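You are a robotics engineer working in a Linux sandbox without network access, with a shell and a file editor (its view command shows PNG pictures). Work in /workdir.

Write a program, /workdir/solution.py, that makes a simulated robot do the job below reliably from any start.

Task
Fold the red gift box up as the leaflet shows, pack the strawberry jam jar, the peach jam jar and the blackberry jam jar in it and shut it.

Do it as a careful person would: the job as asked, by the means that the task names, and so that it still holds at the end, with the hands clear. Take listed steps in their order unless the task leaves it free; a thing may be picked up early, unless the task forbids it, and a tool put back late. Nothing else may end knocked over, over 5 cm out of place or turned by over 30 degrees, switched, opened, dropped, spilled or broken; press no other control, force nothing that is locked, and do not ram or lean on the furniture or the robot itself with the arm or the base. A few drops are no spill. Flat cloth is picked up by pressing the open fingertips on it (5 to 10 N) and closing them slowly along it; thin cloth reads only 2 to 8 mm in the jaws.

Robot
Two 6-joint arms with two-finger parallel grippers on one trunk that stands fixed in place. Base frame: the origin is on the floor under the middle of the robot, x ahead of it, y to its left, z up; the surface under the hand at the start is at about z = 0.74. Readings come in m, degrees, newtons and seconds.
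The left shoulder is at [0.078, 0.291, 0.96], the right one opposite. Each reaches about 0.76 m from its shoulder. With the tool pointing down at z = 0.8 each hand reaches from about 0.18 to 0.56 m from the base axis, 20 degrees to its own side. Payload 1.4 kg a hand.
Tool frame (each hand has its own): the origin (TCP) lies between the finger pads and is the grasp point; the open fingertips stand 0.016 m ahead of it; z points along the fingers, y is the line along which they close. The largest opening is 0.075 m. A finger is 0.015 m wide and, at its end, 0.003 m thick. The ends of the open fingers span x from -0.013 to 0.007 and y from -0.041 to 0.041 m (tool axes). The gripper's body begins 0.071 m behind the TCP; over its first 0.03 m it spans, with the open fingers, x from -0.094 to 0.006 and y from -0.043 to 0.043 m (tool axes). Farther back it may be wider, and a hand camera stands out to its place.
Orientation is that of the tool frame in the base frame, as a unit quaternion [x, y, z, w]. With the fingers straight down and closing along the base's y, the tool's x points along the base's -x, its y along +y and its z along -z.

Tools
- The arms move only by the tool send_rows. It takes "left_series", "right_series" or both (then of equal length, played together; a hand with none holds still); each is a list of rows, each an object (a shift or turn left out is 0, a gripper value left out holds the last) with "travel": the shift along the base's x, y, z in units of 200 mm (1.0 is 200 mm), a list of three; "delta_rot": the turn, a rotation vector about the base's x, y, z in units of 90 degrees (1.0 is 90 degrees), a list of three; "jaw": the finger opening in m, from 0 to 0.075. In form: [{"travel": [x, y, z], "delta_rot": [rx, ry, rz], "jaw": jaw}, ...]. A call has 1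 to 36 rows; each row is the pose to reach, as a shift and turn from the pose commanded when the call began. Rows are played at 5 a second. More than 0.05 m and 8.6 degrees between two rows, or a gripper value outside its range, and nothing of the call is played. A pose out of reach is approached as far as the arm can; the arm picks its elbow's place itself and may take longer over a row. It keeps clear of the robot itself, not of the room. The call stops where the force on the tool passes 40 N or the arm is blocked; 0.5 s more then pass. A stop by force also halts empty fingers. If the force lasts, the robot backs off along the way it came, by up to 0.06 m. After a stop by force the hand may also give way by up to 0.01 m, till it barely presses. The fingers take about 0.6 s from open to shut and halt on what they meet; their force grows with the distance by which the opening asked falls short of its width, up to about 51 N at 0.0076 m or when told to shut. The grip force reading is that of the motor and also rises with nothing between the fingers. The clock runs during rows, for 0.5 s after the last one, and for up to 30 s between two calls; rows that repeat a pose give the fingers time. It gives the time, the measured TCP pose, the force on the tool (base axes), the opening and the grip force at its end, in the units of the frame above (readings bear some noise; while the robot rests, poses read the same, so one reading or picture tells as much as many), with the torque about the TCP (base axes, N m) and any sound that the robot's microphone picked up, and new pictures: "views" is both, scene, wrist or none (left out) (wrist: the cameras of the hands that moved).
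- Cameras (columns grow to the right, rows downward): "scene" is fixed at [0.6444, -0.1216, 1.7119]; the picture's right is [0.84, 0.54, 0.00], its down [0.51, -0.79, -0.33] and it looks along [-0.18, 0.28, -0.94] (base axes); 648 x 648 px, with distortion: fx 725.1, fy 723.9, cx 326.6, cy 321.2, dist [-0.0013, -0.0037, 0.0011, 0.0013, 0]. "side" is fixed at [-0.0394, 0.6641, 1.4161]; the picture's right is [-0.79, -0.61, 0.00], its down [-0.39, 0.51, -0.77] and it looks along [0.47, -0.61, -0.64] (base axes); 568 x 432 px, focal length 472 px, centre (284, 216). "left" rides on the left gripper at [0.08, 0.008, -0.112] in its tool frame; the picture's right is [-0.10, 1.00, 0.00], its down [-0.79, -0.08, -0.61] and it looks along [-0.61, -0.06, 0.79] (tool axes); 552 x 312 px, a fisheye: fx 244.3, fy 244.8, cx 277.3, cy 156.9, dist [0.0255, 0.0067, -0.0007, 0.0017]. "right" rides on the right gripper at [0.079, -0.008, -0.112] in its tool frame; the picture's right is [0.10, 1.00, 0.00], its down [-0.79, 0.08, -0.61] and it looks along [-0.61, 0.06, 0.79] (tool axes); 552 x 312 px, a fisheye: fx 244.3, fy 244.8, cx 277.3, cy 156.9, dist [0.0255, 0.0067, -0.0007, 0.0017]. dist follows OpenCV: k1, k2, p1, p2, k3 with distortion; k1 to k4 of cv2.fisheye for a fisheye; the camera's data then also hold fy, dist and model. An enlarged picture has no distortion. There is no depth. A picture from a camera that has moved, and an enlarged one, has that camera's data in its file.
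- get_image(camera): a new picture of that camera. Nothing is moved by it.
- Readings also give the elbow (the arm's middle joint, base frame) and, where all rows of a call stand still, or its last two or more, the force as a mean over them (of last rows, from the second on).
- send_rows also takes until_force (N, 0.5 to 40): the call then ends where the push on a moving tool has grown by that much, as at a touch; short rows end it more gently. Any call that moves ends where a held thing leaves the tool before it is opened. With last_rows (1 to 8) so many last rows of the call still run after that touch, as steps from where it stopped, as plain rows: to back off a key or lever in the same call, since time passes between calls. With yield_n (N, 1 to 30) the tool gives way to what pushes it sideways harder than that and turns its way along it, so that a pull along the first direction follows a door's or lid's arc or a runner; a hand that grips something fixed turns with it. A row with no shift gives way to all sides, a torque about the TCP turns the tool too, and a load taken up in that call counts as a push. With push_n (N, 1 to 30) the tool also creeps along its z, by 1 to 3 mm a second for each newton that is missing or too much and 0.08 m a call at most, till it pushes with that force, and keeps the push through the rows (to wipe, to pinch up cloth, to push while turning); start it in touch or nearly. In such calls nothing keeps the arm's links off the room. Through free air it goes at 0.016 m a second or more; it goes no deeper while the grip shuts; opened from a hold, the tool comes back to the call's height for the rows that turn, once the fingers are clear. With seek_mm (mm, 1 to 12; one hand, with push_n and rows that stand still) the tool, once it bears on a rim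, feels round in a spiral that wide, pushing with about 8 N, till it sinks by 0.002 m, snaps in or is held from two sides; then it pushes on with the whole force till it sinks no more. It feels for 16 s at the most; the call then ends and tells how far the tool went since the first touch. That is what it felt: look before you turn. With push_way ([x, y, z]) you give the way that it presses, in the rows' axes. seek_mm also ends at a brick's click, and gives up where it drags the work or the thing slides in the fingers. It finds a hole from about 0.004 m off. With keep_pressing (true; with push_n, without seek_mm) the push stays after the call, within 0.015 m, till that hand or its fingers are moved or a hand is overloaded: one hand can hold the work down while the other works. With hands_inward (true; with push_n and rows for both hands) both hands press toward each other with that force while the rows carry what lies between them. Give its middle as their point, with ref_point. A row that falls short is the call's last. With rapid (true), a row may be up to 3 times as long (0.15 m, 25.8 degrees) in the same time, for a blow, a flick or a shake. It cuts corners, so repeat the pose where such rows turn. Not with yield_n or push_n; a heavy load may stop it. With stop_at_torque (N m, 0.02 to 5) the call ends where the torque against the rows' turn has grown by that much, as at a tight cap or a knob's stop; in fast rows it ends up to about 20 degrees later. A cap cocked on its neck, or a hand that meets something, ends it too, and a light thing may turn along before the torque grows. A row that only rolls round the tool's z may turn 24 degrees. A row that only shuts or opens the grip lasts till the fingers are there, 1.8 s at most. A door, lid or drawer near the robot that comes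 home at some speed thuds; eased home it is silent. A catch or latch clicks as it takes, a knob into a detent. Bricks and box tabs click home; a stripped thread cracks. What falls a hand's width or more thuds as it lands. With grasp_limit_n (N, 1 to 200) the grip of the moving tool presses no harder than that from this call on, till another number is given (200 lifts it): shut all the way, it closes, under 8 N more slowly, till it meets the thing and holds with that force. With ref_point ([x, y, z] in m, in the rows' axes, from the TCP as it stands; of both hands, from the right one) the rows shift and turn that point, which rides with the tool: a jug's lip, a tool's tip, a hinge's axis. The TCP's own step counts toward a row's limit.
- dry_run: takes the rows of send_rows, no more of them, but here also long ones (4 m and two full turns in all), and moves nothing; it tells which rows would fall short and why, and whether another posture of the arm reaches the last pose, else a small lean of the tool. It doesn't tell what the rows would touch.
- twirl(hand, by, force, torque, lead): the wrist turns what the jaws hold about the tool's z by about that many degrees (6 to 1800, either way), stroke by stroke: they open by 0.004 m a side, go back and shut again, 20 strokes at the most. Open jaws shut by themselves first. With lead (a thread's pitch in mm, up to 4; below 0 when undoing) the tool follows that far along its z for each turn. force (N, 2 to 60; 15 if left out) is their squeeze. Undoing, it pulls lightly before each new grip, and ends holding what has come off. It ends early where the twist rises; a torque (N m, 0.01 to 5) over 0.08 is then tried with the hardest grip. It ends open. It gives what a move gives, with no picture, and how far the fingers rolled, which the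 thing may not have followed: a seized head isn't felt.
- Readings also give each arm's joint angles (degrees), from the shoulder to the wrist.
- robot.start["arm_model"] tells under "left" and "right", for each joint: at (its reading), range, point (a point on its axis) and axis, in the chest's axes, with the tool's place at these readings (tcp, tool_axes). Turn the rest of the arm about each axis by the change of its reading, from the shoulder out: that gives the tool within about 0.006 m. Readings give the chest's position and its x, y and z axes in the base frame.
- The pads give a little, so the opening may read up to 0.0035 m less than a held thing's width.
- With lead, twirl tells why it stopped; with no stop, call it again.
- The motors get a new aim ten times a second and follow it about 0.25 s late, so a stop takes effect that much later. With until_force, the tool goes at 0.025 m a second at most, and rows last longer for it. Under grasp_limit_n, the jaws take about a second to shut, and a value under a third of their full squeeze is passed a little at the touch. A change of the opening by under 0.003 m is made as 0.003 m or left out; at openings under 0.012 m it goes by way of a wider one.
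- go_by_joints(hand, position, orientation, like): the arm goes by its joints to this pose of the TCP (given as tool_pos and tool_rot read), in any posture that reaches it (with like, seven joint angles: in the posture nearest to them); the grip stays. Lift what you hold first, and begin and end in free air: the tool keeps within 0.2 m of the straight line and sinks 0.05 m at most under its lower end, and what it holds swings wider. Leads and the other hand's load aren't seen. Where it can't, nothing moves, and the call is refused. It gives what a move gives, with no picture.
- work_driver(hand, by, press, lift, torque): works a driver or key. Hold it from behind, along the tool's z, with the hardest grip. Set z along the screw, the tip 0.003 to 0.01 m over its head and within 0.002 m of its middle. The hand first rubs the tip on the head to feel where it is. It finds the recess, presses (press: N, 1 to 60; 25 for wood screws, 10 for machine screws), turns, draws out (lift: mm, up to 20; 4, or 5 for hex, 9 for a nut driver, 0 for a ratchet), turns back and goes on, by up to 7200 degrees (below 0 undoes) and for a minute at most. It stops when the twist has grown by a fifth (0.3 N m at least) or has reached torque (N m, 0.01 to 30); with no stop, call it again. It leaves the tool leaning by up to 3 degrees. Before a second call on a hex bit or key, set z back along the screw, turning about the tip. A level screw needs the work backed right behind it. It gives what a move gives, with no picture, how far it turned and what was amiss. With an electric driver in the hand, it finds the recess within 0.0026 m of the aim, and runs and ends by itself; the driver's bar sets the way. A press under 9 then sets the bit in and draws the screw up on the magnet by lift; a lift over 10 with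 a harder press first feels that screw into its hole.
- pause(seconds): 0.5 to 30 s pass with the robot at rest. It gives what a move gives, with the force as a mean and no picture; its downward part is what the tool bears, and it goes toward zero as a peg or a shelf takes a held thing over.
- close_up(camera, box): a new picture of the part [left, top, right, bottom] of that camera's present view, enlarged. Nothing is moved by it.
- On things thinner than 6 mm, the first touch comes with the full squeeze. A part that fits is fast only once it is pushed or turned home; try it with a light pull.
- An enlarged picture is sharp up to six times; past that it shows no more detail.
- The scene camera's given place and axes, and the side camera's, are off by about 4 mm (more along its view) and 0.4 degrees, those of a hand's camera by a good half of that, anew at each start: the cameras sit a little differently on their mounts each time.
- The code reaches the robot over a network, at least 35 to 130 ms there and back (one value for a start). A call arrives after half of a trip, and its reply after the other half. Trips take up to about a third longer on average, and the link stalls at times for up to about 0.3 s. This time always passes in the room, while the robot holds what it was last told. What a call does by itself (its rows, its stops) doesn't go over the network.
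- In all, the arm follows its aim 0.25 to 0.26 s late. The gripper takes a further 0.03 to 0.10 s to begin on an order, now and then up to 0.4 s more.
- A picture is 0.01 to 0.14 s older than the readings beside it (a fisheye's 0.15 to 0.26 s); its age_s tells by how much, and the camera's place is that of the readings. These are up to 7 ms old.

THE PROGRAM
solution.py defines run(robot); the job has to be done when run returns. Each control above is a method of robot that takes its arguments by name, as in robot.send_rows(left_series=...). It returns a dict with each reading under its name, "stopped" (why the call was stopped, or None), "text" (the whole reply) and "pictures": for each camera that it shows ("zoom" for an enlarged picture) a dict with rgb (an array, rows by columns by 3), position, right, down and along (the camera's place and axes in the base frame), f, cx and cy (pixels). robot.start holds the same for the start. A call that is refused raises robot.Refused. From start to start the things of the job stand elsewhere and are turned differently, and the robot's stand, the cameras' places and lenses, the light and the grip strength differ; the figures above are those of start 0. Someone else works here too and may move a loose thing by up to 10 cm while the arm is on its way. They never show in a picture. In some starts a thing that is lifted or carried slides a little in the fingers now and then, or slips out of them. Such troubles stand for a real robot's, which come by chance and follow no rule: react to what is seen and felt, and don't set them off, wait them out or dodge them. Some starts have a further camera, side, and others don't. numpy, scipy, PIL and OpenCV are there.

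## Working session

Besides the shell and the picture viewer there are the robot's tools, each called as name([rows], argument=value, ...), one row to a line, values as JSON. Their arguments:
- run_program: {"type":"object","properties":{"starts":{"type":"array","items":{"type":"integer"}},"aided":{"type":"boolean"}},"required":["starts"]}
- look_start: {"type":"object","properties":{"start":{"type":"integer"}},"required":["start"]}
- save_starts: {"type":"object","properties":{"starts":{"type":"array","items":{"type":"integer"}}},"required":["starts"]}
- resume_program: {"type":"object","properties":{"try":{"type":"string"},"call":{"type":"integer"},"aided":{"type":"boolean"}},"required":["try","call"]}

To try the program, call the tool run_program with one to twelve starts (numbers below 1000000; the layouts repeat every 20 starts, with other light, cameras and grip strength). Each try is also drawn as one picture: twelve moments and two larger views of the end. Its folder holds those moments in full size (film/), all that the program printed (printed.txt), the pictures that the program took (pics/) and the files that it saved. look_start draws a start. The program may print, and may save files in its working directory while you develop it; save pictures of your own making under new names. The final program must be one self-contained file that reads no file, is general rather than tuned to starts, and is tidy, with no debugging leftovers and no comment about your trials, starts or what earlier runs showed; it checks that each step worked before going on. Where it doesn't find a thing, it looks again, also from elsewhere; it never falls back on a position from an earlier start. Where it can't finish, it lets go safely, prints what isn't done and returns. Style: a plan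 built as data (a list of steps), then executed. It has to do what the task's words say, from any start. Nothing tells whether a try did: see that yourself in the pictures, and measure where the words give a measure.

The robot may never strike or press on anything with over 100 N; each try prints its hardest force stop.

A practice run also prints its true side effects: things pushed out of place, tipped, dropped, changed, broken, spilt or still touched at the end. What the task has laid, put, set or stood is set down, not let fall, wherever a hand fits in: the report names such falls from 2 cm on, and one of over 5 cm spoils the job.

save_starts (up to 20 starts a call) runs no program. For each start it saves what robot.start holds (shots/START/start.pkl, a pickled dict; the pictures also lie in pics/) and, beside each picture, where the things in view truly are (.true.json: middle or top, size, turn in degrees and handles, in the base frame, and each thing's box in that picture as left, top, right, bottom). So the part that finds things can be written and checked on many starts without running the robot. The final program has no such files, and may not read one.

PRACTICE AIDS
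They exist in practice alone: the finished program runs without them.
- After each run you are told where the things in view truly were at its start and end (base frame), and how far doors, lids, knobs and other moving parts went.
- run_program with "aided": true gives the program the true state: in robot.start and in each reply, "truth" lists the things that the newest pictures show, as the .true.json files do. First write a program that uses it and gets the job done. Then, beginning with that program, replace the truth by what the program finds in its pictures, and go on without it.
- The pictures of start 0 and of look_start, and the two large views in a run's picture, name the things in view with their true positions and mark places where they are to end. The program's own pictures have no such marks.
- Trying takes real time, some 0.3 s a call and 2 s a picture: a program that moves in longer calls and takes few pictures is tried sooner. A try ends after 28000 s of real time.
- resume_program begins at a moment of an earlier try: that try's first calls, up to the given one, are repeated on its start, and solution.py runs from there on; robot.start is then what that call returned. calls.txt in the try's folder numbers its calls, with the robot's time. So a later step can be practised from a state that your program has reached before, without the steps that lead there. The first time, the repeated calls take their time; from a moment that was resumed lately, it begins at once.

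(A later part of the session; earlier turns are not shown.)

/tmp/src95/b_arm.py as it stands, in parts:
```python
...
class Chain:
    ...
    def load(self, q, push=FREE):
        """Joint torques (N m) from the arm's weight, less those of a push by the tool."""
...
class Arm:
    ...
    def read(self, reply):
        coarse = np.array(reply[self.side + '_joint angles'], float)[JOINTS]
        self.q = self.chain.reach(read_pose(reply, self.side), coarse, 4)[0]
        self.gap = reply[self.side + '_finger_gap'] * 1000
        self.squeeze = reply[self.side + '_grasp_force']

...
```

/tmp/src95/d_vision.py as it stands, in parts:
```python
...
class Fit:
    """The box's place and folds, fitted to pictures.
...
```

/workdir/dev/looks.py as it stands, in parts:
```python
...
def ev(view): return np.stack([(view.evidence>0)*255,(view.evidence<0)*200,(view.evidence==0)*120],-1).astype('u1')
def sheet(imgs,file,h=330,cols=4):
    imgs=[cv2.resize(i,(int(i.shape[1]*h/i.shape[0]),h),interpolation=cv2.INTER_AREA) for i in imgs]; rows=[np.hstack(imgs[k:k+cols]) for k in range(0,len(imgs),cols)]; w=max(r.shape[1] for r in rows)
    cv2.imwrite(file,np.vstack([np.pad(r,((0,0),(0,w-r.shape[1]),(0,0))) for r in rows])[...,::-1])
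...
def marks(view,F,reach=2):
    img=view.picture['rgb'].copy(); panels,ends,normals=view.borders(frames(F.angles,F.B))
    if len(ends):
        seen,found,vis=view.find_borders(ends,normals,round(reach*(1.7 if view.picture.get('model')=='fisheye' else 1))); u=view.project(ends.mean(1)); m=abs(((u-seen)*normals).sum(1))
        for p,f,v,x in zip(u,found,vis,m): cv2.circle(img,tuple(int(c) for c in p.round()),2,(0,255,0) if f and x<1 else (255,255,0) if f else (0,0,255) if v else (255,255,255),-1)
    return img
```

```bash
cd /workdir; cat src/d_vision.py; cat > /tmp/t3.py <<'E'
exec(open('/workdir/dev/pre.py').read())
imgs=[]
for n in (517,583,630):
    d=load(f'/workdir/runs/095_start216/look{n}.pkl')
    for v,m in zip(d['V'],d['masks']): v.evidence[np.unpackbits(m)[:v.evidence.size].reshape(v.evidence.shape)==0]=0
    F=Fit(d['V'],*d['guess']); print(n,F.share,len(d['V']))
    for v in d['V']: imgs+=[marks(v,F),ev(v)]
sheet(imgs,'/tmp/v.png',h=400,cols=4)
E
python3 /tmp/t3.py
```

```text
# ---------------------------------------------------------------- pictures

def hues(rgb):
    """How much redder than green, and how much greener than blue."""
    r, g, b = np.moveaxis(rgb, -1, 0)
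    return (r - g) / (r + g + 10), (g - b) / (g + b + 10)


def is_red(rgb):
    warm, yellow = hues(rgb)
    return (warm > 0.27) & (yellow < 0.72 * warm) & (rgb[..., 0] > 22)


def is_buff(rgb):
    """The colour of the table, and of the card's cut edges."""
    warm, yellow = hues(rgb)
    return (warm < 0.22) & (yellow > 0.06) & (rgb[..., 1] > 30)


def widened(mask, pixels):
    return cv2.dilate(mask.astype('u1'), np.ones((2 * pixels + 1, 2 * pixels + 1))) > 0


def sample(image, pixels):
    pixels = np.asarray(pixels, 'f4')
    return cv2.remap(image.astype('f4'), pixels[..., 0], pixels[..., 1], cv2.INTER_LINEAR)


class View:
    """A picture and its camera's pose.  Its evidence tells how much each pixel speaks for red card."""

    def __init__(self, picture, T=None):
        self.picture, self.is_on_hand = picture, picture.get('model') == 'fisheye'
        self.T = camera_pose(picture) if T is None else T
        self.rgb = cv2.GaussianBlur(picture['rgb'].astype('f4'), (0, 0), 0.8)
        red = is_red(self.rgb).astype('f4')
        thin = cv2.morphologyEx(red, cv2.MORPH_CLOSE, np.ones((7, 7) if self.is_on_hand else (9, 9))) > red
        self.evidence = np.where(thin, -1.5, red - is_buff(self.rgb))
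        self.size = np.array(self.evidence.shape[::-1])
        self.hidden = np.zeros(self.evidence.shape, 'u1')

    def project(self, points, T=None):
        p, T = self.picture, self.T if T is None else T
        d = (np.reshape(points, (-1, 3)) - T[:3, 3]) @ T[:3, :3]
        k = p.get('dist')
        if self.is_on_hand:
            r = np.hypot(d[:, 0], d[:, 1]) + 1e-9
            t = np.arctan2(r, d[:, 2])
            xy = d[:, :2] * (t * np.polyval([*k[3::-1], 1], np.minimum(t * t, 2.5)) / r)[:, None]
        else:
            xy = d[:, :2] / np.maximum(d[:, 2:], 1)
            if k is not None:
                x, y = xy.T
                r2 = np.minimum(x * x + y * y, 2)
                g = 1 + r2 * (k[0] + r2 * k[1])
                xy = np.c_[x * g + 2 * k[2] * x * y + k[3] * (r2 + 2 * x * x),
                           y * g + k[2] * (r2 + 2 * y * y) + 2 * k[3] * x * y]
        return (xy * [p['f'], p.get('fy', p['f'])] + [p['cx'], p['cy']]).reshape(*np.shape(points)[:-1], 2)

    def hide(self, points):
        """Note that something with these corners is in the way."""
        if len(points):
            cv2.fillConvexPoly(self.hidden, cv2.convexHull(self.project(points).astype('i4')), 1)
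            self.evidence[(self.hidden > 0) & (self.evidence < 0)] = 0

    def doubt(self, mask):
        """Within the mask, take for the table only what plainly has its colour."""
        plain = (hues(self.rgb)[1] > 0.115) & (self.rgb[..., 1] > 60)
        self.evidence[mask & (self.evidence == -1) & ~plain] = 0

    def from_above(self, image, xs, ys, z):
        """The image as a map of the level plane at z; index it by [x, y]."""
        gx, gy = np.meshgrid(xs, ys, indexing='ij')
        return sample(image, self.project(np.stack([gx, gy, np.full(gx.shape, z)], -1)))

    def rims(self, placed):
        """The rims on the card's near and far faces, which way round they run, and where its thickness shows."""
        T = np.array(list(placed.values()))[OWNER]
        ends, normal = RIM @ T[:, :3, :3].swapaxes(1, 2) + T[:, None, :3, 3], T[:, :3, 2]
        sight = self.T[:3, 3] - ends[:, 0]
        side = np.sign((sight * normal).sum(1))
        up = (normal * side[:, None] * CARD / 2)[:, None]
        return ends + up, ends - up, side, ((sight * np.cross(ends[:, 1] - ends[:, 0], normal)).sum(1) > 0) & ~PRINTED

    def draw(self, placed):
        """What the camera would see: 1 + a panel's number where that is red, the negative where it is pale."""
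        near, far, side, shows = self.rims(placed)
        quads = np.clip(self.project(np.hstack([near, far[:, ::-1]])) * 8, -2e4, 2e4).round().astype('i4')
        distance = np.bincount(OWNER, norm(near[:, 0] - self.T[:3, 3], axis=1)) / np.bincount(OWNER)
        distance[0] = np.inf
        labels = np.zeros(self.evidence.shape, 'i2')
        for k in np.argsort(-distance).tolist():
            own = OWNER == k
            cv2.fillPoly(labels, quads[own & shows & ~CUT], k + 1, shift=3)
            cv2.fillPoly(labels, quads[own & shows & CUT], -k - 1, shift=3)
            cv2.fillPoly(labels, quads[None, own & ~PRINTED, 0], k + 1, shift=3)
            if (own & PRINTED & (side < 0)).any():
                cv2.fillPoly(labels, quads[None, PRINTED, 0], -k - 1, shift=3)
        return labels

    def likeness(self, placed):
        return self.evidence[self.draw(placed) > 0].sum()

    def borders(self, placed):
        """Where red should end in the picture: the panels, the pieces of rim, and the normals out of the red."""
        labels, (near, far, side, shows) = self.draw(placed), self.rims(placed)
        which = np.r_[np.flatnonzero(CUT | ~shows), np.flatnonzero(shows)]
        ends = np.vstack([near[CUT | ~shows], far[shows]])
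        way = side[which] * np.r_[np.ones((CUT | ~shows).sum()), np.where(CUT[shows], -1, 1)]
        pixels = self.project(ends)
        along = pixels[:, 1] - pixels[:, 0]
        normals = unit(along)[:, ::-1] * [-1, 1] * way[:, None]
        across = (pixels.mean(1)[:, None] + normals[:, None] * np.array([-3, -1.2, 1.5, 2.5])[:, None]).round()
        seen = labels[tuple(np.clip(across, 0, self.size - 1).astype(int).T[::-1])].T
        good = ((seen[:, :2] > 0).all(1) & (seen[:, 2:] <= 0).all(1) & (abs(seen[:, 1:3]).T == OWNER[which] + 1).any(0)
                & (abs(across - self.size / 2) < self.size / 2 - 2).all((1, 2)) & (norm(along, axis=1) > 2))
        return OWNER[which[good]], ends[good], normals[good]

    def find_borders(self, ends, normals, reach, T=None):
        """Look along the normals for where red card ends; tells also where it is found, and where it should be."""
        steps, rows = np.arange(-reach - 3, reach + 3.01, 0.5), np.arange(len(ends))
        pixels = self.project(ends, T)
        colours = np.mean([sample(self.rgb, (pixels[:, 0] * t + pixels[:, 1] * (1 - t))[:, None]
                                  + normals[:, None] * steps[:, None]) for t in (0.1, 0.3, 0.5, 0.7, 0.9)], axis=0)
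        redness, red, buff = colours[..., 0] - colours[..., 1], is_red(colours), is_buff(colours)
        drop = (redness[:, 5:-7] - redness[:, 7:-5]) / (abs(redness[:, :-12]) + 8)
        score = np.where(red[:, 1:-11] & (buff[:, 10:-2] | buff[:, 12:]), drop * (1 - 0.3 * abs(steps[6:-6]) / reach), 0)
        best = np.clip(score.argmax(1), 1, score.shape[1] - 2)
        before, peak, after = (drop[rows, best + k] for k in (-1, 0, 1))
        nudge = 0.25 * (before - after) / np.minimum(before - 2 * peak + after, -1e-6)
        clear = ~sample(self.hidden, pixels).any(1)
        found = clear & (score[rows, best] > 0.08) & (abs(nudge) < 0.8)
        in_sight = clear & (red | buff)[:, len(steps) // 2 + np.array([-5, 5])].all(1)
        return self.project(ends.mean(1), T) + normals * (steps[6 + best] + nudge)[:, None], found, in_sight


def colour_gains(picture):
    """What to multiply a camera's colours by, so that the table shows in its plain colour."""
    view, xs, ys = View(picture), np.arange(250, 600, 5.0), np.arange(-250, 480, 5.0)
    colours = view.from_above(view.rgb, xs, ys, TABLE).reshape(-1, 3)
    colours = colours[is_buff(colours)]
    table = np.median(colours[colours[:, 1] > np.percentile(colours[:, 1], 30)], axis=0)
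    return np.array([1.14, 1, 0.74]) * table[1] / table


def locate_camera(view, B, reaches, spread):
    """The camera's true pose, from the outline of the flat blank at B; also how many edge points agree."""
    x, (_, ends, normals) = np.zeros(6), view.borders(frames(FLAT, B))
    for reach in reaches:
        if len(ends) < 30:
            return view.T, 0
        seen, found, _ = view.find_borders(ends, normals, reach, view.T @ twist(x))
        if found.sum() < 30:
            return view.T, 0

        def misses(x):
            return ((view.project(ends.mean(1), view.T @ twist(x)) - seen) * normals).sum(1)[found]
        x, miss, _ = solve_robustly(misses, x, reach / 5, spread)
    return view.T @ twist(x), int((abs(miss) < 0.6).sum())


def search_box(view, angles, around=None):
    """The rough place (x, y, yaw) of the box with these folds, anywhere on the table or around a place."""
    cell, size = 5, 321
    centre = np.array([400.0, 150.0]) if around is None else around[:2]
    xs, ys = (c + cell * (np.arange(size) - size // 2) for c in centre)
    evidence = view.from_above(view.evidence, xs, ys, TABLE)
    reach = 70 if around is None else 28
    best = (-np.inf, None)
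    for yaw in np.arange(-180, 180, 4.0) if around is None else around[2] + np.arange(-48, 49, 4.0):
        shape = view.from_above(view.draw(frames(angles, on_table(*centre, yaw))) > 0, xs[90:-90], ys[90:-90], TABLE)
        score = cv2.matchTemplate(evidence, shape, cv2.TM_CCORR)[90 - reach:91 + reach, 90 - reach:91 + reach]
        cells = np.unravel_index(score.argmax(), score.shape)
        if score.max() > best[0]:
            best = (score.max(), np.r_[centre + cell * (np.array(cells) - reach), yaw])
    return best[1]


class Fit:
    """The box's place and folds, fitted to pictures.

    doubts gives each fold's spread; former gives what a fold was before it was worked on, as it may still be so.
    """

    def __init__(self, views, place, angles, doubts, former):
        self.views, self.names = views, list(angles)
        self.mean = self.x = np.r_[place, list(angles.values())]
        self.spread = np.r_[12, 12, 6, [doubts[name] for name in angles]]
        one = np.eye(len(self.x))
        for k in (0, 1, 2, 0, 1):
            self.scan(one[k] * self.spread, [0.15, 0.3, 0.5, 0.75, 1, 1.4])
        self.refine(6, 4)
        undone = np.r_[0, 0, 0, [former.get(name, angle) - angle for name, angle in angles.items()]]
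        for root in ('front', 'back', 'outerL', 'outerR'):
            self.scan(undone * [False, False, False, *(root in lineage(name) for name in angles)],
                      np.linspace(0.2, 1, 5), both_ways=False)
        for k in np.flatnonzero(self.spread[3:] > 5) + 3:
            self.scan(one[k] * (self.mean + undone - self.x) * (undone != 0), np.linspace(0.1, 1, 10), both_ways=False)
            self.scan(one[k] * self.spread, [0.3, 0.6, 0.9, 1.3, 1.8])
        self.refine(6, 4, 3)

    def shape(self, x):
        return dict(zip(self.names, x[3:])), on_table(*x[:3])

    def scan(self, way, amounts, both_ways=True):
        """Try changes of the unknowns along a way, and keep the one at which the red areas match best."""
        def worth(x):
            return (sum(view.likeness(frames(*self.shape(x))) for view in self.views)
                    - 90 * np.log1p(((x - self.mean) / self.spread) ** 2).sum())
        if way.any():
            self.x = max(self.x + np.outer([0, *amounts, *(-a for a in amounts if both_ways)], way), key=worth)

    def refine(self, *reaches):
        """Least squares on the borders of the red; notes the share of them that are found, and what stays in doubt.

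        The last three unknowns are a small shift of a hand's camera.
        """
        hangs_on = np.array([[name in lineage(panel) for name in self.names] for panel in PANELS])
        count, spread = len(self.x), np.r_[self.spread, 1, 1, 1]
        for reach in reaches:
            start, (angles, B) = np.r_[self.x, 0, 0, 0], self.shape(self.x)
            placed, rows, in_sight = frames(angles, B), [np.zeros((0, count + 5))], 0
            for view in self.views:
                panels, ends, normals = view.borders(placed)
                if not len(ends):
                    continue
                slack = reach * (1.7 if view.is_on_hand else 1)
                seen, found, visible = view.find_borders(ends, normals, np.round(slack))
                points = ends.mean(1)
                motions = [X + 0 * points, Y + 0 * points, np.cross(Z, points - B[:3, 3]) * np.radians(1)]
                for k, name in enumerate(self.names):
                    T, panel = placed[name], PANELS[name]
                    swing = np.cross(T[:3, :3] @ panel.axis, points - apply(T, panel.crease))
                    motions.append(swing * np.radians(1) * hangs_on[panels, k, None])
                motions += [axis * view.is_on_hand + 0 * points for axis in (X, Y, Z)]
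                u = view.project(points)
                slopes = ((view.project(points + np.array(motions) / 10) - u) * normals).sum(2).T * 10
                rows.append(np.c_[((u - seen) * normals).sum(1), np.full(len(u), slack / 4), slopes][found])
                in_sight += (visible | found).sum()
            miss, scale, slopes = np.split(np.vstack(rows), [1, 2], axis=1)
            mean = np.r_[np.where(abs(self.x - self.mean) < 2 * self.spread, self.mean, self.x), 0, 0, 0]
            x, miss, doubts = solve_robustly(lambda x: miss[:, 0] + slopes @ (x - start), start, scale[:, 0], spread, mean)
            self.x = x[:count]
        self.angles, self.B = self.shape(self.x)
        self.share, self.doubts = len(miss) / max(in_sight, 25), dict(zip(self.names, doubts[3:]))


JAR_WIDTH, JAR_HEIGHT = 42.0, 35.0
LID_HUES = {'strawberry': (-12, 39), 'peach': (41, 88), 'blackberry': (-120, -15)}


def find_lid(view, name, around, reach):
    """The middle of a jar's dotted lid, at the height of the point around and within reach of it; or None."""
    xs, ys = (c + np.arange(-reach - 26, reach + 27.0) for c in around[:2])
    rgb = view.from_above(view.picture['rgb'], xs, ys, around[2])
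    light = cv2.GaussianBlur(np.log(rgb[..., 1:].sum(2) + 20), (0, 0), 1.1)
    xx, yy, xy = (cv2.Sobel(light, -1, *order) / 4 for order in ((2, 0), (0, 2), (1, 1)))
    dots = -(xx + yy) / 2 - 1.5 * np.hypot((xx - yy) / 2, xy) > 0.010
    dotted = cv2.dilate(dots.astype('f4'), cv2.getStructuringElement(cv2.MORPH_ELLIPSE, (5, 5)))
    warm, yellow = hues(cv2.GaussianBlur(rgb, (0, 0), 3))
    hued = (np.digitize(np.degrees(np.arctan2(yellow, warm)), LID_HUES[name]) == 1) & (np.hypot(warm, yellow) > 0.05)
    radius = np.hypot(*np.mgrid[-26:27, -26:27])
    disc, ring = radius < 20, abs(radius - 24) < 2.5
    kernel = disc / disc.sum() - 0.3 * ring / ring.sum()
    score = cv2.matchTemplate(dotted * hued, kernel.astype('f4'), cv2.TM_CCORR)
    if score.max() < 0.5:
        return None
    middle = around + np.r_[np.unravel_index(score.argmax(), score.shape), reach] - reach
    away = unit((middle - view.T[:3, 3]) * [1, 1, 0])
    ways = np.array([rot(Z, angle) @ away for angle in range(-110, 111, 5)])
    trials = middle + np.array(list(product(np.arange(-3, 3.1, 0.5), np.arange(-3, 3.1, 0.5), [0])))
    inside, outside = (sample(view.rgb, view.project(trials[:, None] + r * ways)) for r in (19.8, 22.2))
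    return trials[norm((inside - outside).mean(1), axis=1).argmax()]


517 0.6064516129032258 2
583 0.5075757575757576 2
630 0.5950920245398773 2
```

View /tmp/v.png

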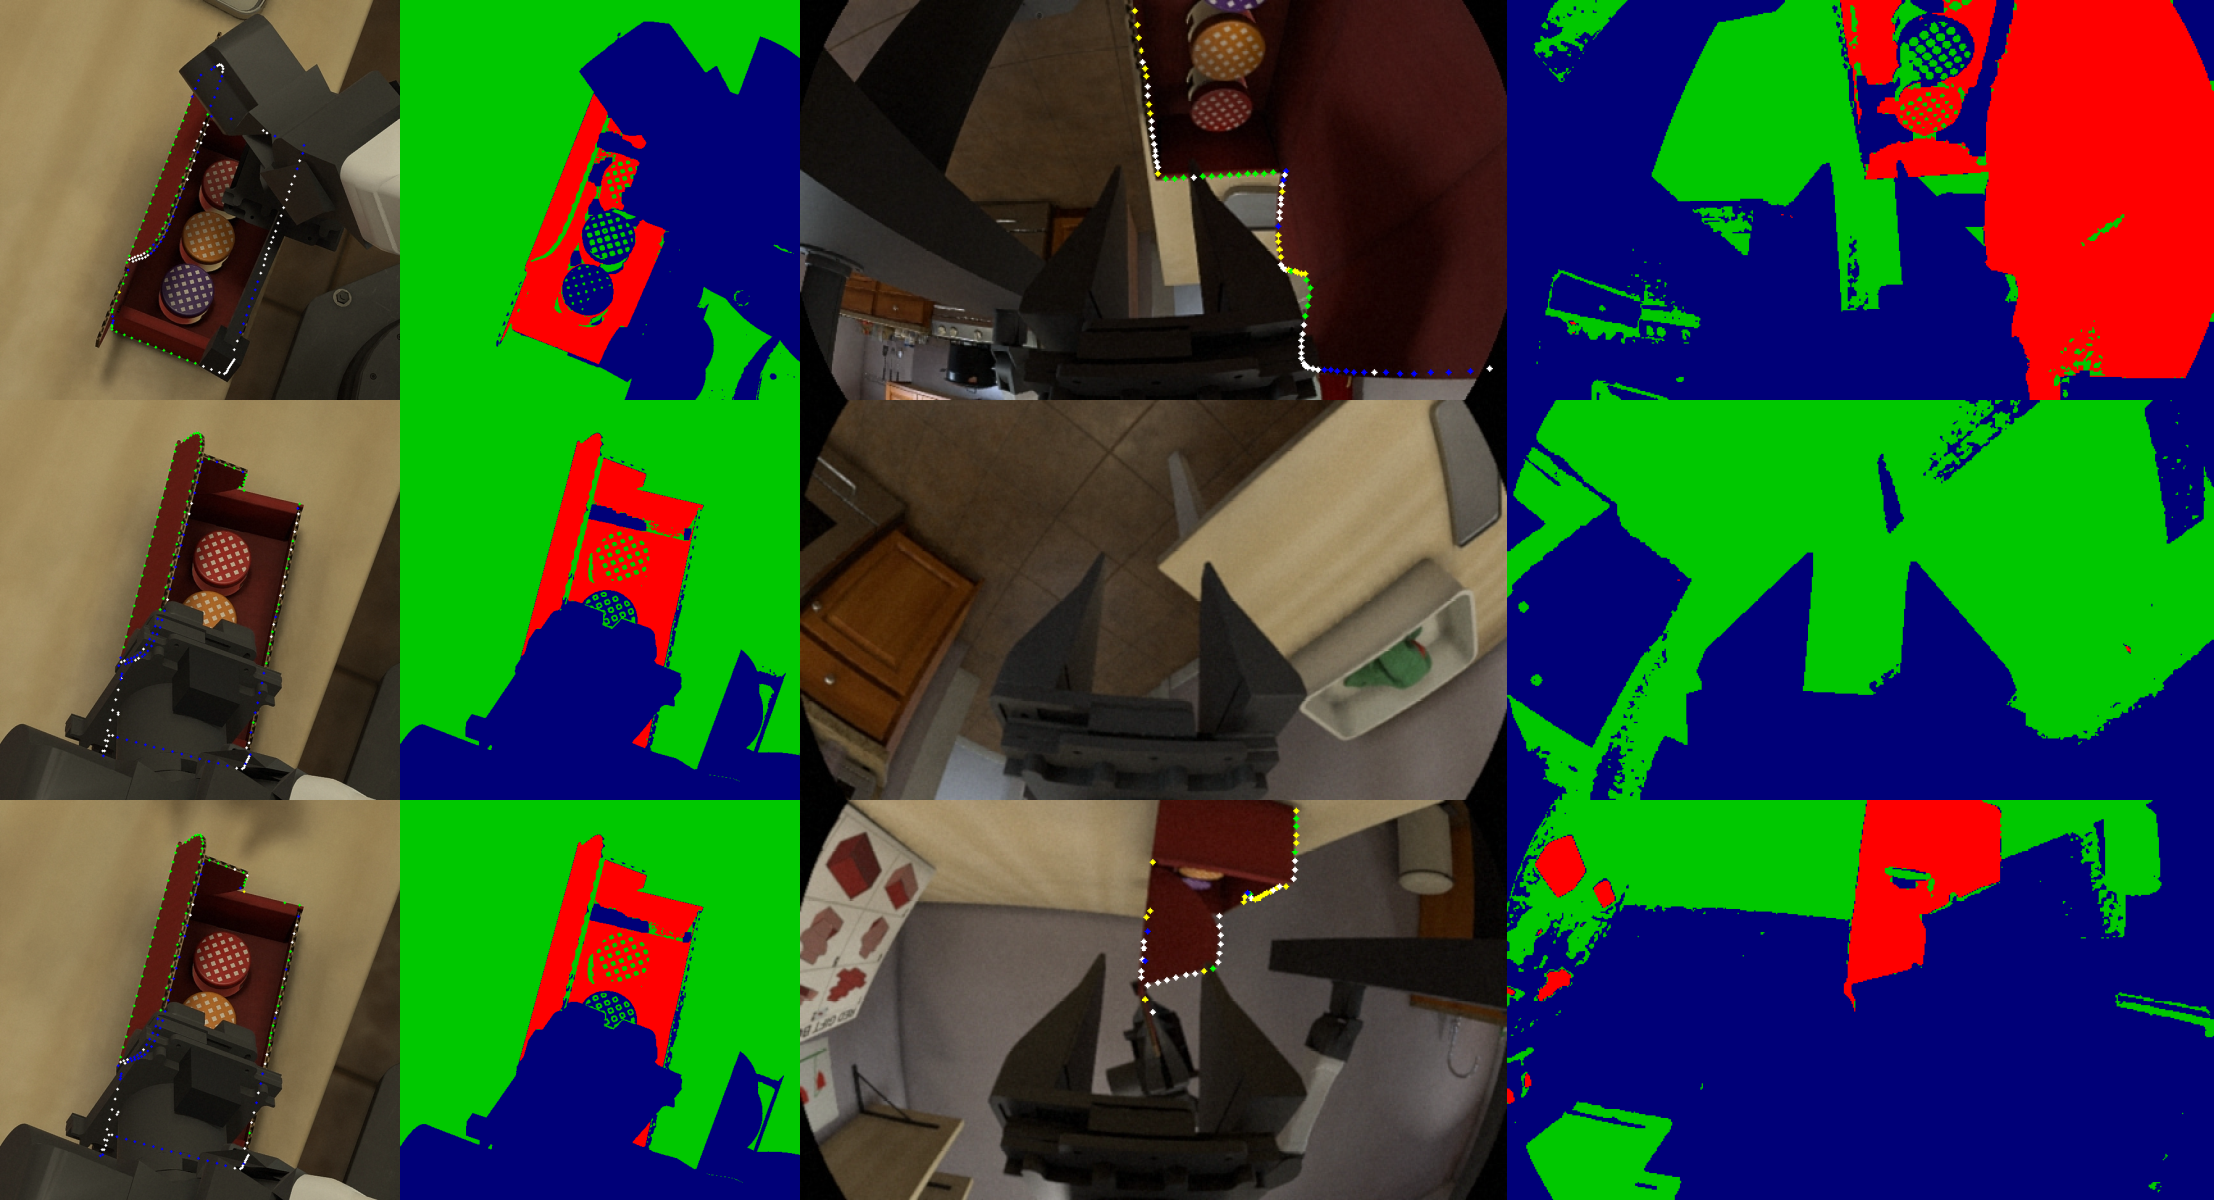

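```bash
cd /workdir; wc -l src/*.py; cat src/k_pack.py
```

```text
   115 src/a_geometry.py
   225 src/b_arm.py
   100 src/c_box.py
   275 src/d_vision.py
   156 src/e_rig.py
   111 src/f_room.py
   289 src/g_job.py
   172 src/h_survey.py
   234 src/i_walls.py
   217 src/j_sides.py
   254 src/k_pack.py
   145 src/y_plan.py
  2293 total
# ---------------------------------------------------------------- the jars

Taken = namedtuple('Taken', 'name tilt grasp')
SLOTS = {'strawberry': 46, 'peach': 0, 'blackberry': -46}
JAR_WEIGHT = np.array([0, 0, 1.0, 0, 0, 0])
JAR_GRIP = np.array([-6, 0, 8.0])       # the point of the tool that goes 5 mm under the middle of a jar's lid


def on_jar(top, toward, tilt, jaw, roll=0):
    return at(top - 5 * Z, rot(toward, roll) @ lean(toward, tilt, -toward), JAR_GRIP, jaw=jaw)


def into_box(x, y, tilt, jaw=None):
    """The way down to a place in the box.  The hand leans to the front, so as to pass under the tuck flap."""
    return [on_jar(np.array([x, side, CARD + JAR_HEIGHT + up]), -X, tilt, jaw, -7)
            for side, up in ((-40, 80), (-10, 70), (-8, 38), (y - 3, 18), (y, 0))]


def is_packed(job, name):
    """Whether a jar stands about in its slot, clear of where the wings and the tuck flap will go."""
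    if name not in job.packed:
        return False
    x, y, _ = job.packed[name]
    return abs(x - SLOTS[name]) < 14 and abs(x) < 55.5 and -16 < y < 20


def is_taken(job, name):
    return is_packed(job, name) or bool(job.jar) and job.jar.name == name and job.arms['right'].gap > 30


def way_to_jar(job, name, top):
    """The tilt, and the aims down to a jar, that leave the right hand most room both there and in the box."""
    def way(azimuth, tilt, roll):
        return [raised(on_jar(top, heading(azimuth), tilt, 58, roll), up) for up in (55, 8, 0)]

    def worth(azimuth, tilt, roll):
        aims = [raised(aim, 9) for aim in way(azimuth, tilt, roll)[:2]]
        from_box = box.query(np.vstack([apply(aim.T, hand_points(58)) for aim in aims]))[0].min() - 5
        room = min(job.ease('right', aims), from_box, setting[tilt], 14)
        return room - 0.1 * abs(tilt - 20) - 0.02 * abs(azimuth - 50) - 0.5 * abs(roll)
    slot, (x, y, _), box = SLOTS[name], apply(inv(job.B), top), cKDTree(surface(job.angles, job.B))
    setting = {tilt: job.ease('right', [placed(job.B, aim) for aim in into_box(slot, 0, tilt)[::4]])
               for tilt in range(15, 36 if slot == 0 else 31, 5)}
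    if abs(x) < 82 and abs(y) < 45:
        tilt = 30 if x < -20 else 20
        return tilt, [placed(job.B, aim) for aim in into_box(x, np.clip(y, -6, 4), tilt, 54)]
    choice = max(product(range(-60, 151, 15), setting, (0, 10)), key=lambda choice: worth(*choice))
    return choice[1], way(*choice)


def take_jar(job, name):
    """Go to where a jar was seen, look again from there, take it by its lid and lift it."""
    hand = 'right'
    arm, job.jar = job.arms[hand], None
    arm.cargo = arm.cargo[:0]
    job.let_go(hand)
    for _ in range(4):
        if name not in job.packed and name not in job.room.jars:
            job.look_for_jar(name)
        top = job.forget_jar(name)
        tilt, way = way_to_jar(job, name, top)
        job.note_jar(name, top)
        job.travel(hand, way[0])
        job.forget_jar(name)
        seen = find_lid(job.view(hand), name, top, 120)
        if seen is not None:
            job.note_jar(name, seen)
            if norm(seen - top) < 9:
                break
    else:
        raise Trouble(f'the {name} jam jar does not stay put')
    way = [placed(shift(0.7 * (seen - top)), aim) for aim in way]
    job.rig.move(hand, way[1:], speed=12)
    job.rig.settle(hand)
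    job.forget_jar(name)
    job.pinch(hand, 30, 36, 45)
    job.jar = Taken(name, tilt, way[-1]._replace(jaw=None))
    arm.cargo = apply(inv(arm.now), [seen + JAR_WIDTH / 2 * heading(angle) - depth * Z
                                     for angle in range(0, 360, 30) for depth in (0, JAR_HEIGHT)])
    job.rig.move(hand, [Aim(aim.T, JAR_WEIGHT) for aim in way[-2::-1]], speed=15, rest=0)


def drop_off(job, way):
    """Let go of a jar that stands, and go back the way that led down."""
    arm, job.jar = job.arms['right'], None
    arm.cargo = arm.cargo[:0]
    job.rig.grip('right', 47.5)
    job.rig.move('right', [raised(Aim(arm.now), 16), *way[-3::-1]], speed=14)


def set_jar(job, name):
    """Stand the jar that is in the fingers in its slot, and see that it is there."""
    hand, tilt = 'right', job.jar.tilt
    x = max(min([SLOTS[name], *(top[0] - 45 for top in job.packed.values() if top[0] > SLOTS[name])]), -49)
    way = into_box(x, 0, tilt)
    job.park('left')
    job.approach(hand, way[0])
    aside = [Aim(aim.T, JAR_WEIGHT) for aim in into_box(x - 4 * bool(job.packed), 0, tilt)]
    job.move(hand, aside[:3], speed=12)
    expect(job.arms[hand].gap > 30, f'the {name} jam jar slipped out of the fingers')
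    job.move(hand, [aside[3], placed(shift(0, 0, 6), aside[4]), raised(way[4], 1)], speed=6)
    drop_off(job, [placed(job.B, aim) for aim in way])
    job.look()
    view = job.view(hand)
    for other in {name, *job.packed}:
        top = find_lid(view, other, apply(job.B, (0, 0, CARD + JAR_HEIGHT)), 75)
        if top is not None:
            job.note_jar(other, top)
    expect(name in job.packed, f'the {name} jam jar is not seen in the box')


def put_back(job):
    """Stand a jar that is still in the fingers where it was taken from."""
    if job.jar and job.arms['right'].gap > 30:
        way = [raised(job.jar.grasp, up) for up in (60, 8, -3)]
        job.travel('right', way[0])
        job.rig.move('right', way[1:], speed=8)
        drop_off(job, way)


# ---------------------------------------------------------------- the lid

EDGES = {-1: Pinch('tuck', -72, 30, lean(X, 58, -X)), 1: Pinch('tuck', 74, 24, lean(-X, 90, X))}


def lid_shape(lid, tuck):
    return {'back': 90, 'lid': lid, 'tuck': tuck}


def hold_tuck(job, e):
    """Pinch the tuck flap from one side, and hold the lid steady and the box down by it."""
    hand = HAND_AT[e]
    if job.holding(hand) != 'tuck':
        EDGES[e].take(job, hand)
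        job.move(hand, [EDGES[e].aim(job.angles, 6)], grasp_limit_n=200)


def on_wing(e, angles, wing, gap, push=0, reach=33):
    """The front fingertip on a wing's outside, reach from its crease; the other finger is behind the lid."""
    T = frames({**angles, 'wing' + END[e]: wing})['wing' + END[e]]
    R = rot(X, slope_of('lid', angles) - 90) @ lean(-e * X, 60, e * X)
    point = fingertip(R, -Y, gap + np.interp(wing, [40, 140], [7, 0]), -6)
    return at(apply(T, (e * (79.4 + reach), 156.4, 0)), R, point, push * T[:3, 2], gap)


def before_wing(e, angles):
    start = angles.get('wing' + END[e], 0)
    return on_wing(e, angles, start - 20, 46) if start > 20 else placed(shift(0, 15, 0), on_wing(e, angles, 0, 46))


def fold_wing(job, e):
    """Sweep a wing right over, so that it springs back square, while the other hand holds the lid."""
    hand, name = HAND_AT[e], 'wing' + END[e]
    hold_tuck(job, -e)
    job.approach(hand, backed(before_wing(e, job.angles), 45))
    job.move(hand, [before_wing(e, job.angles)], rest=0)
    start, job.angles[name] = job.angles.get(name, 0), 93
    job.move(hand, [on_wing(e, job.angles, wing, np.interp(wing, [90, 120, 160], [46, 36, 17]),
                            np.interp(wing, [0, 60, 100, 130], [0, 2, 2, 0]))
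                    for wing in range(0, 161, 20) if wing > start - 20], speed=7)
    way_out = [on_wing(e, job.angles, wing, gap) for wing, gap in ((160, 20), (130, 38), (100, 48), (70, 48))]
    job.holds[hand] = Hold('wing', [*way_out, backed(way_out[-1], 50)])
    job.move(hand, [on_wing(e, job.angles, 172, 7)._replace(jaw=0)], speed=9, rest=3, grasp_limit_n=12)
    job.let_go(hand)


def lid_axes(roll):
    return rot(X, roll) @ lean(X, 35, -X)


def wedged(lid, tuck, roll, down=0, back=0, slack=0, reach=38):
    """The front fingertip on the tuck flap's outside, reach from its crease, and the back one on the lid's."""
    F, R = frames(lid_shape(lid, tuck)), lid_axes(roll)
    spot, normal = apply(F['tuck'], (0, 194.6 + reach, 0)), F['lid'][:3, 2]
    gap = (apply(F['lid'], (0, 194.6, 0)) - spot) @ normal / (rot(X, roll) @ Y @ normal) + slack
    return at(spot, R, fingertip(R, -Y, gap, 6), back * Y - down * Z, gap)


def on_lid(lid, roll, gap, down=0, reach=36):
    """The back fingertip on the lid, reach from its end."""
    R = lid_axes(roll)
    spot = apply(frames(lid_shape(lid, 0))['lid'], (0, 194.6 - reach, 0))
    return at(spot, R, fingertip(R, Y, gap, 6), -down * Z, gap)


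def bend_tuck(job):
    """Turn the tuck flap square by its edge; keep hold of it."""
    hand, edge, end = 'right', EDGES[1], np.array([10, 98])
    hold_tuck(job, 1)
    start = np.array([job.angles['lid'], job.angles['tuck']])
    job.angles.update(lid_shape(*end))
    free = edge.aim(job.angles, off=-5, jaw=14)
    job.holds[hand] = Hold('tuck', [free, backed(free, 45)], {'tuck': 50})
    job.move(hand, [edge.aim(lid_shape(*shape), 5) for shape in np.linspace(start, end, 12)], spin=4)
    expect(job.arms[hand].gap > 1.2, 'the tuck flap slipped out of the fingers')


def shut_lid(job):
    """Take lid and tuck flap as a wedge, swing them down until the flap is behind the front wall, and press home."""
    def over(**how):
        return wedged(job.angles['lid'], job.angles['tuck'], -12, **how)
    hand = 'left'
    bend_tuck(job)
    job.approach(hand, raised(backed(over(slack=22), 20), 25))
    job.holds[hand] = Hold('nothing')
    job.move(hand, [raised(over(slack=22), 8)], speed=10)
    job.rig.settle(hand)
    job.move(hand, [over(slack=22, down=2), over(down=5)], speed=5)
    job.let_go('right')
    job.angles.update(lid_shape(25, 70))
    for aims in ([wedged(16, 110, -10, 6.5), wedged(24, 121, -4, 7), wedged(32, 129, 3, 7, 0.5)],
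                 [wedged(44, 129, 15, 5.5, 1), wedged(55, 129, 27, 5, 1.2), wedged(62, 122, 26, 5, 1.2, reach=36)],
                 [on_lid(70, 12, 50, 5), on_lid(78, 0, 56, 7)],
                 [on_lid(89, -8, 56, 10), on_lid(89, -18, 56, 8)]):
        job.move(hand, aims, speed=4, spin=3)
        expect(norm(apply(job.tool(hand), TIP) - apply(aims[-1].T, TIP)) < 18, 'something is in the way of the lid')
    job.move(hand, [on_lid(89, -18, 28, 8)], speed=4, rest=0)
    press_home(job)


def press_home(job):
    """Press on the lid's front edge, lift the hand, and see from the box's end whether the lid stays shut."""
    hand = 'left'
    job.holds[hand] = Hold('nothing')
    job.move(hand, [on_lid(90, 0, 28, 8), on_lid(90, 3, 28, 14)], speed=4, rest=4)
    expect(job.arms[hand].gap < 32, 'the lid is caught between the fingers')
    job.holds[hand] = Hold('nothing', [on_lid(90, 0, 28), raised(on_lid(90, 0, 28), 90)], lid_shape(90, 89))
    job.seen.update(lid=55, tuck=50)
    stand_by(job, -1)
    job.look()


def press_lid(job):
    """Press a lid whose flap is in but that stands ajar."""
    job.approach('left', raised(on_lid(job.angles['lid'], -10, 28), 50))
    job.move('left', [on_lid(job.angles['lid'], -10, 28), on_lid(89, -5, 28, 9)], speed=6, rest=0)
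    press_home(job)


def is_tucked(job):
    return job.angles['lid'] > 60 and job.angles['lid'] + job.angles['tuck'] > 158


def is_shut(job):
    return job.angles['lid'] > 84


def finish(job):
    """Take the hands away, and see that the box stands shut."""
    for hand in HANDS:
        job.let_go(hand)
    for hand in HANDS:
        job.park(hand)
    job.look()
```

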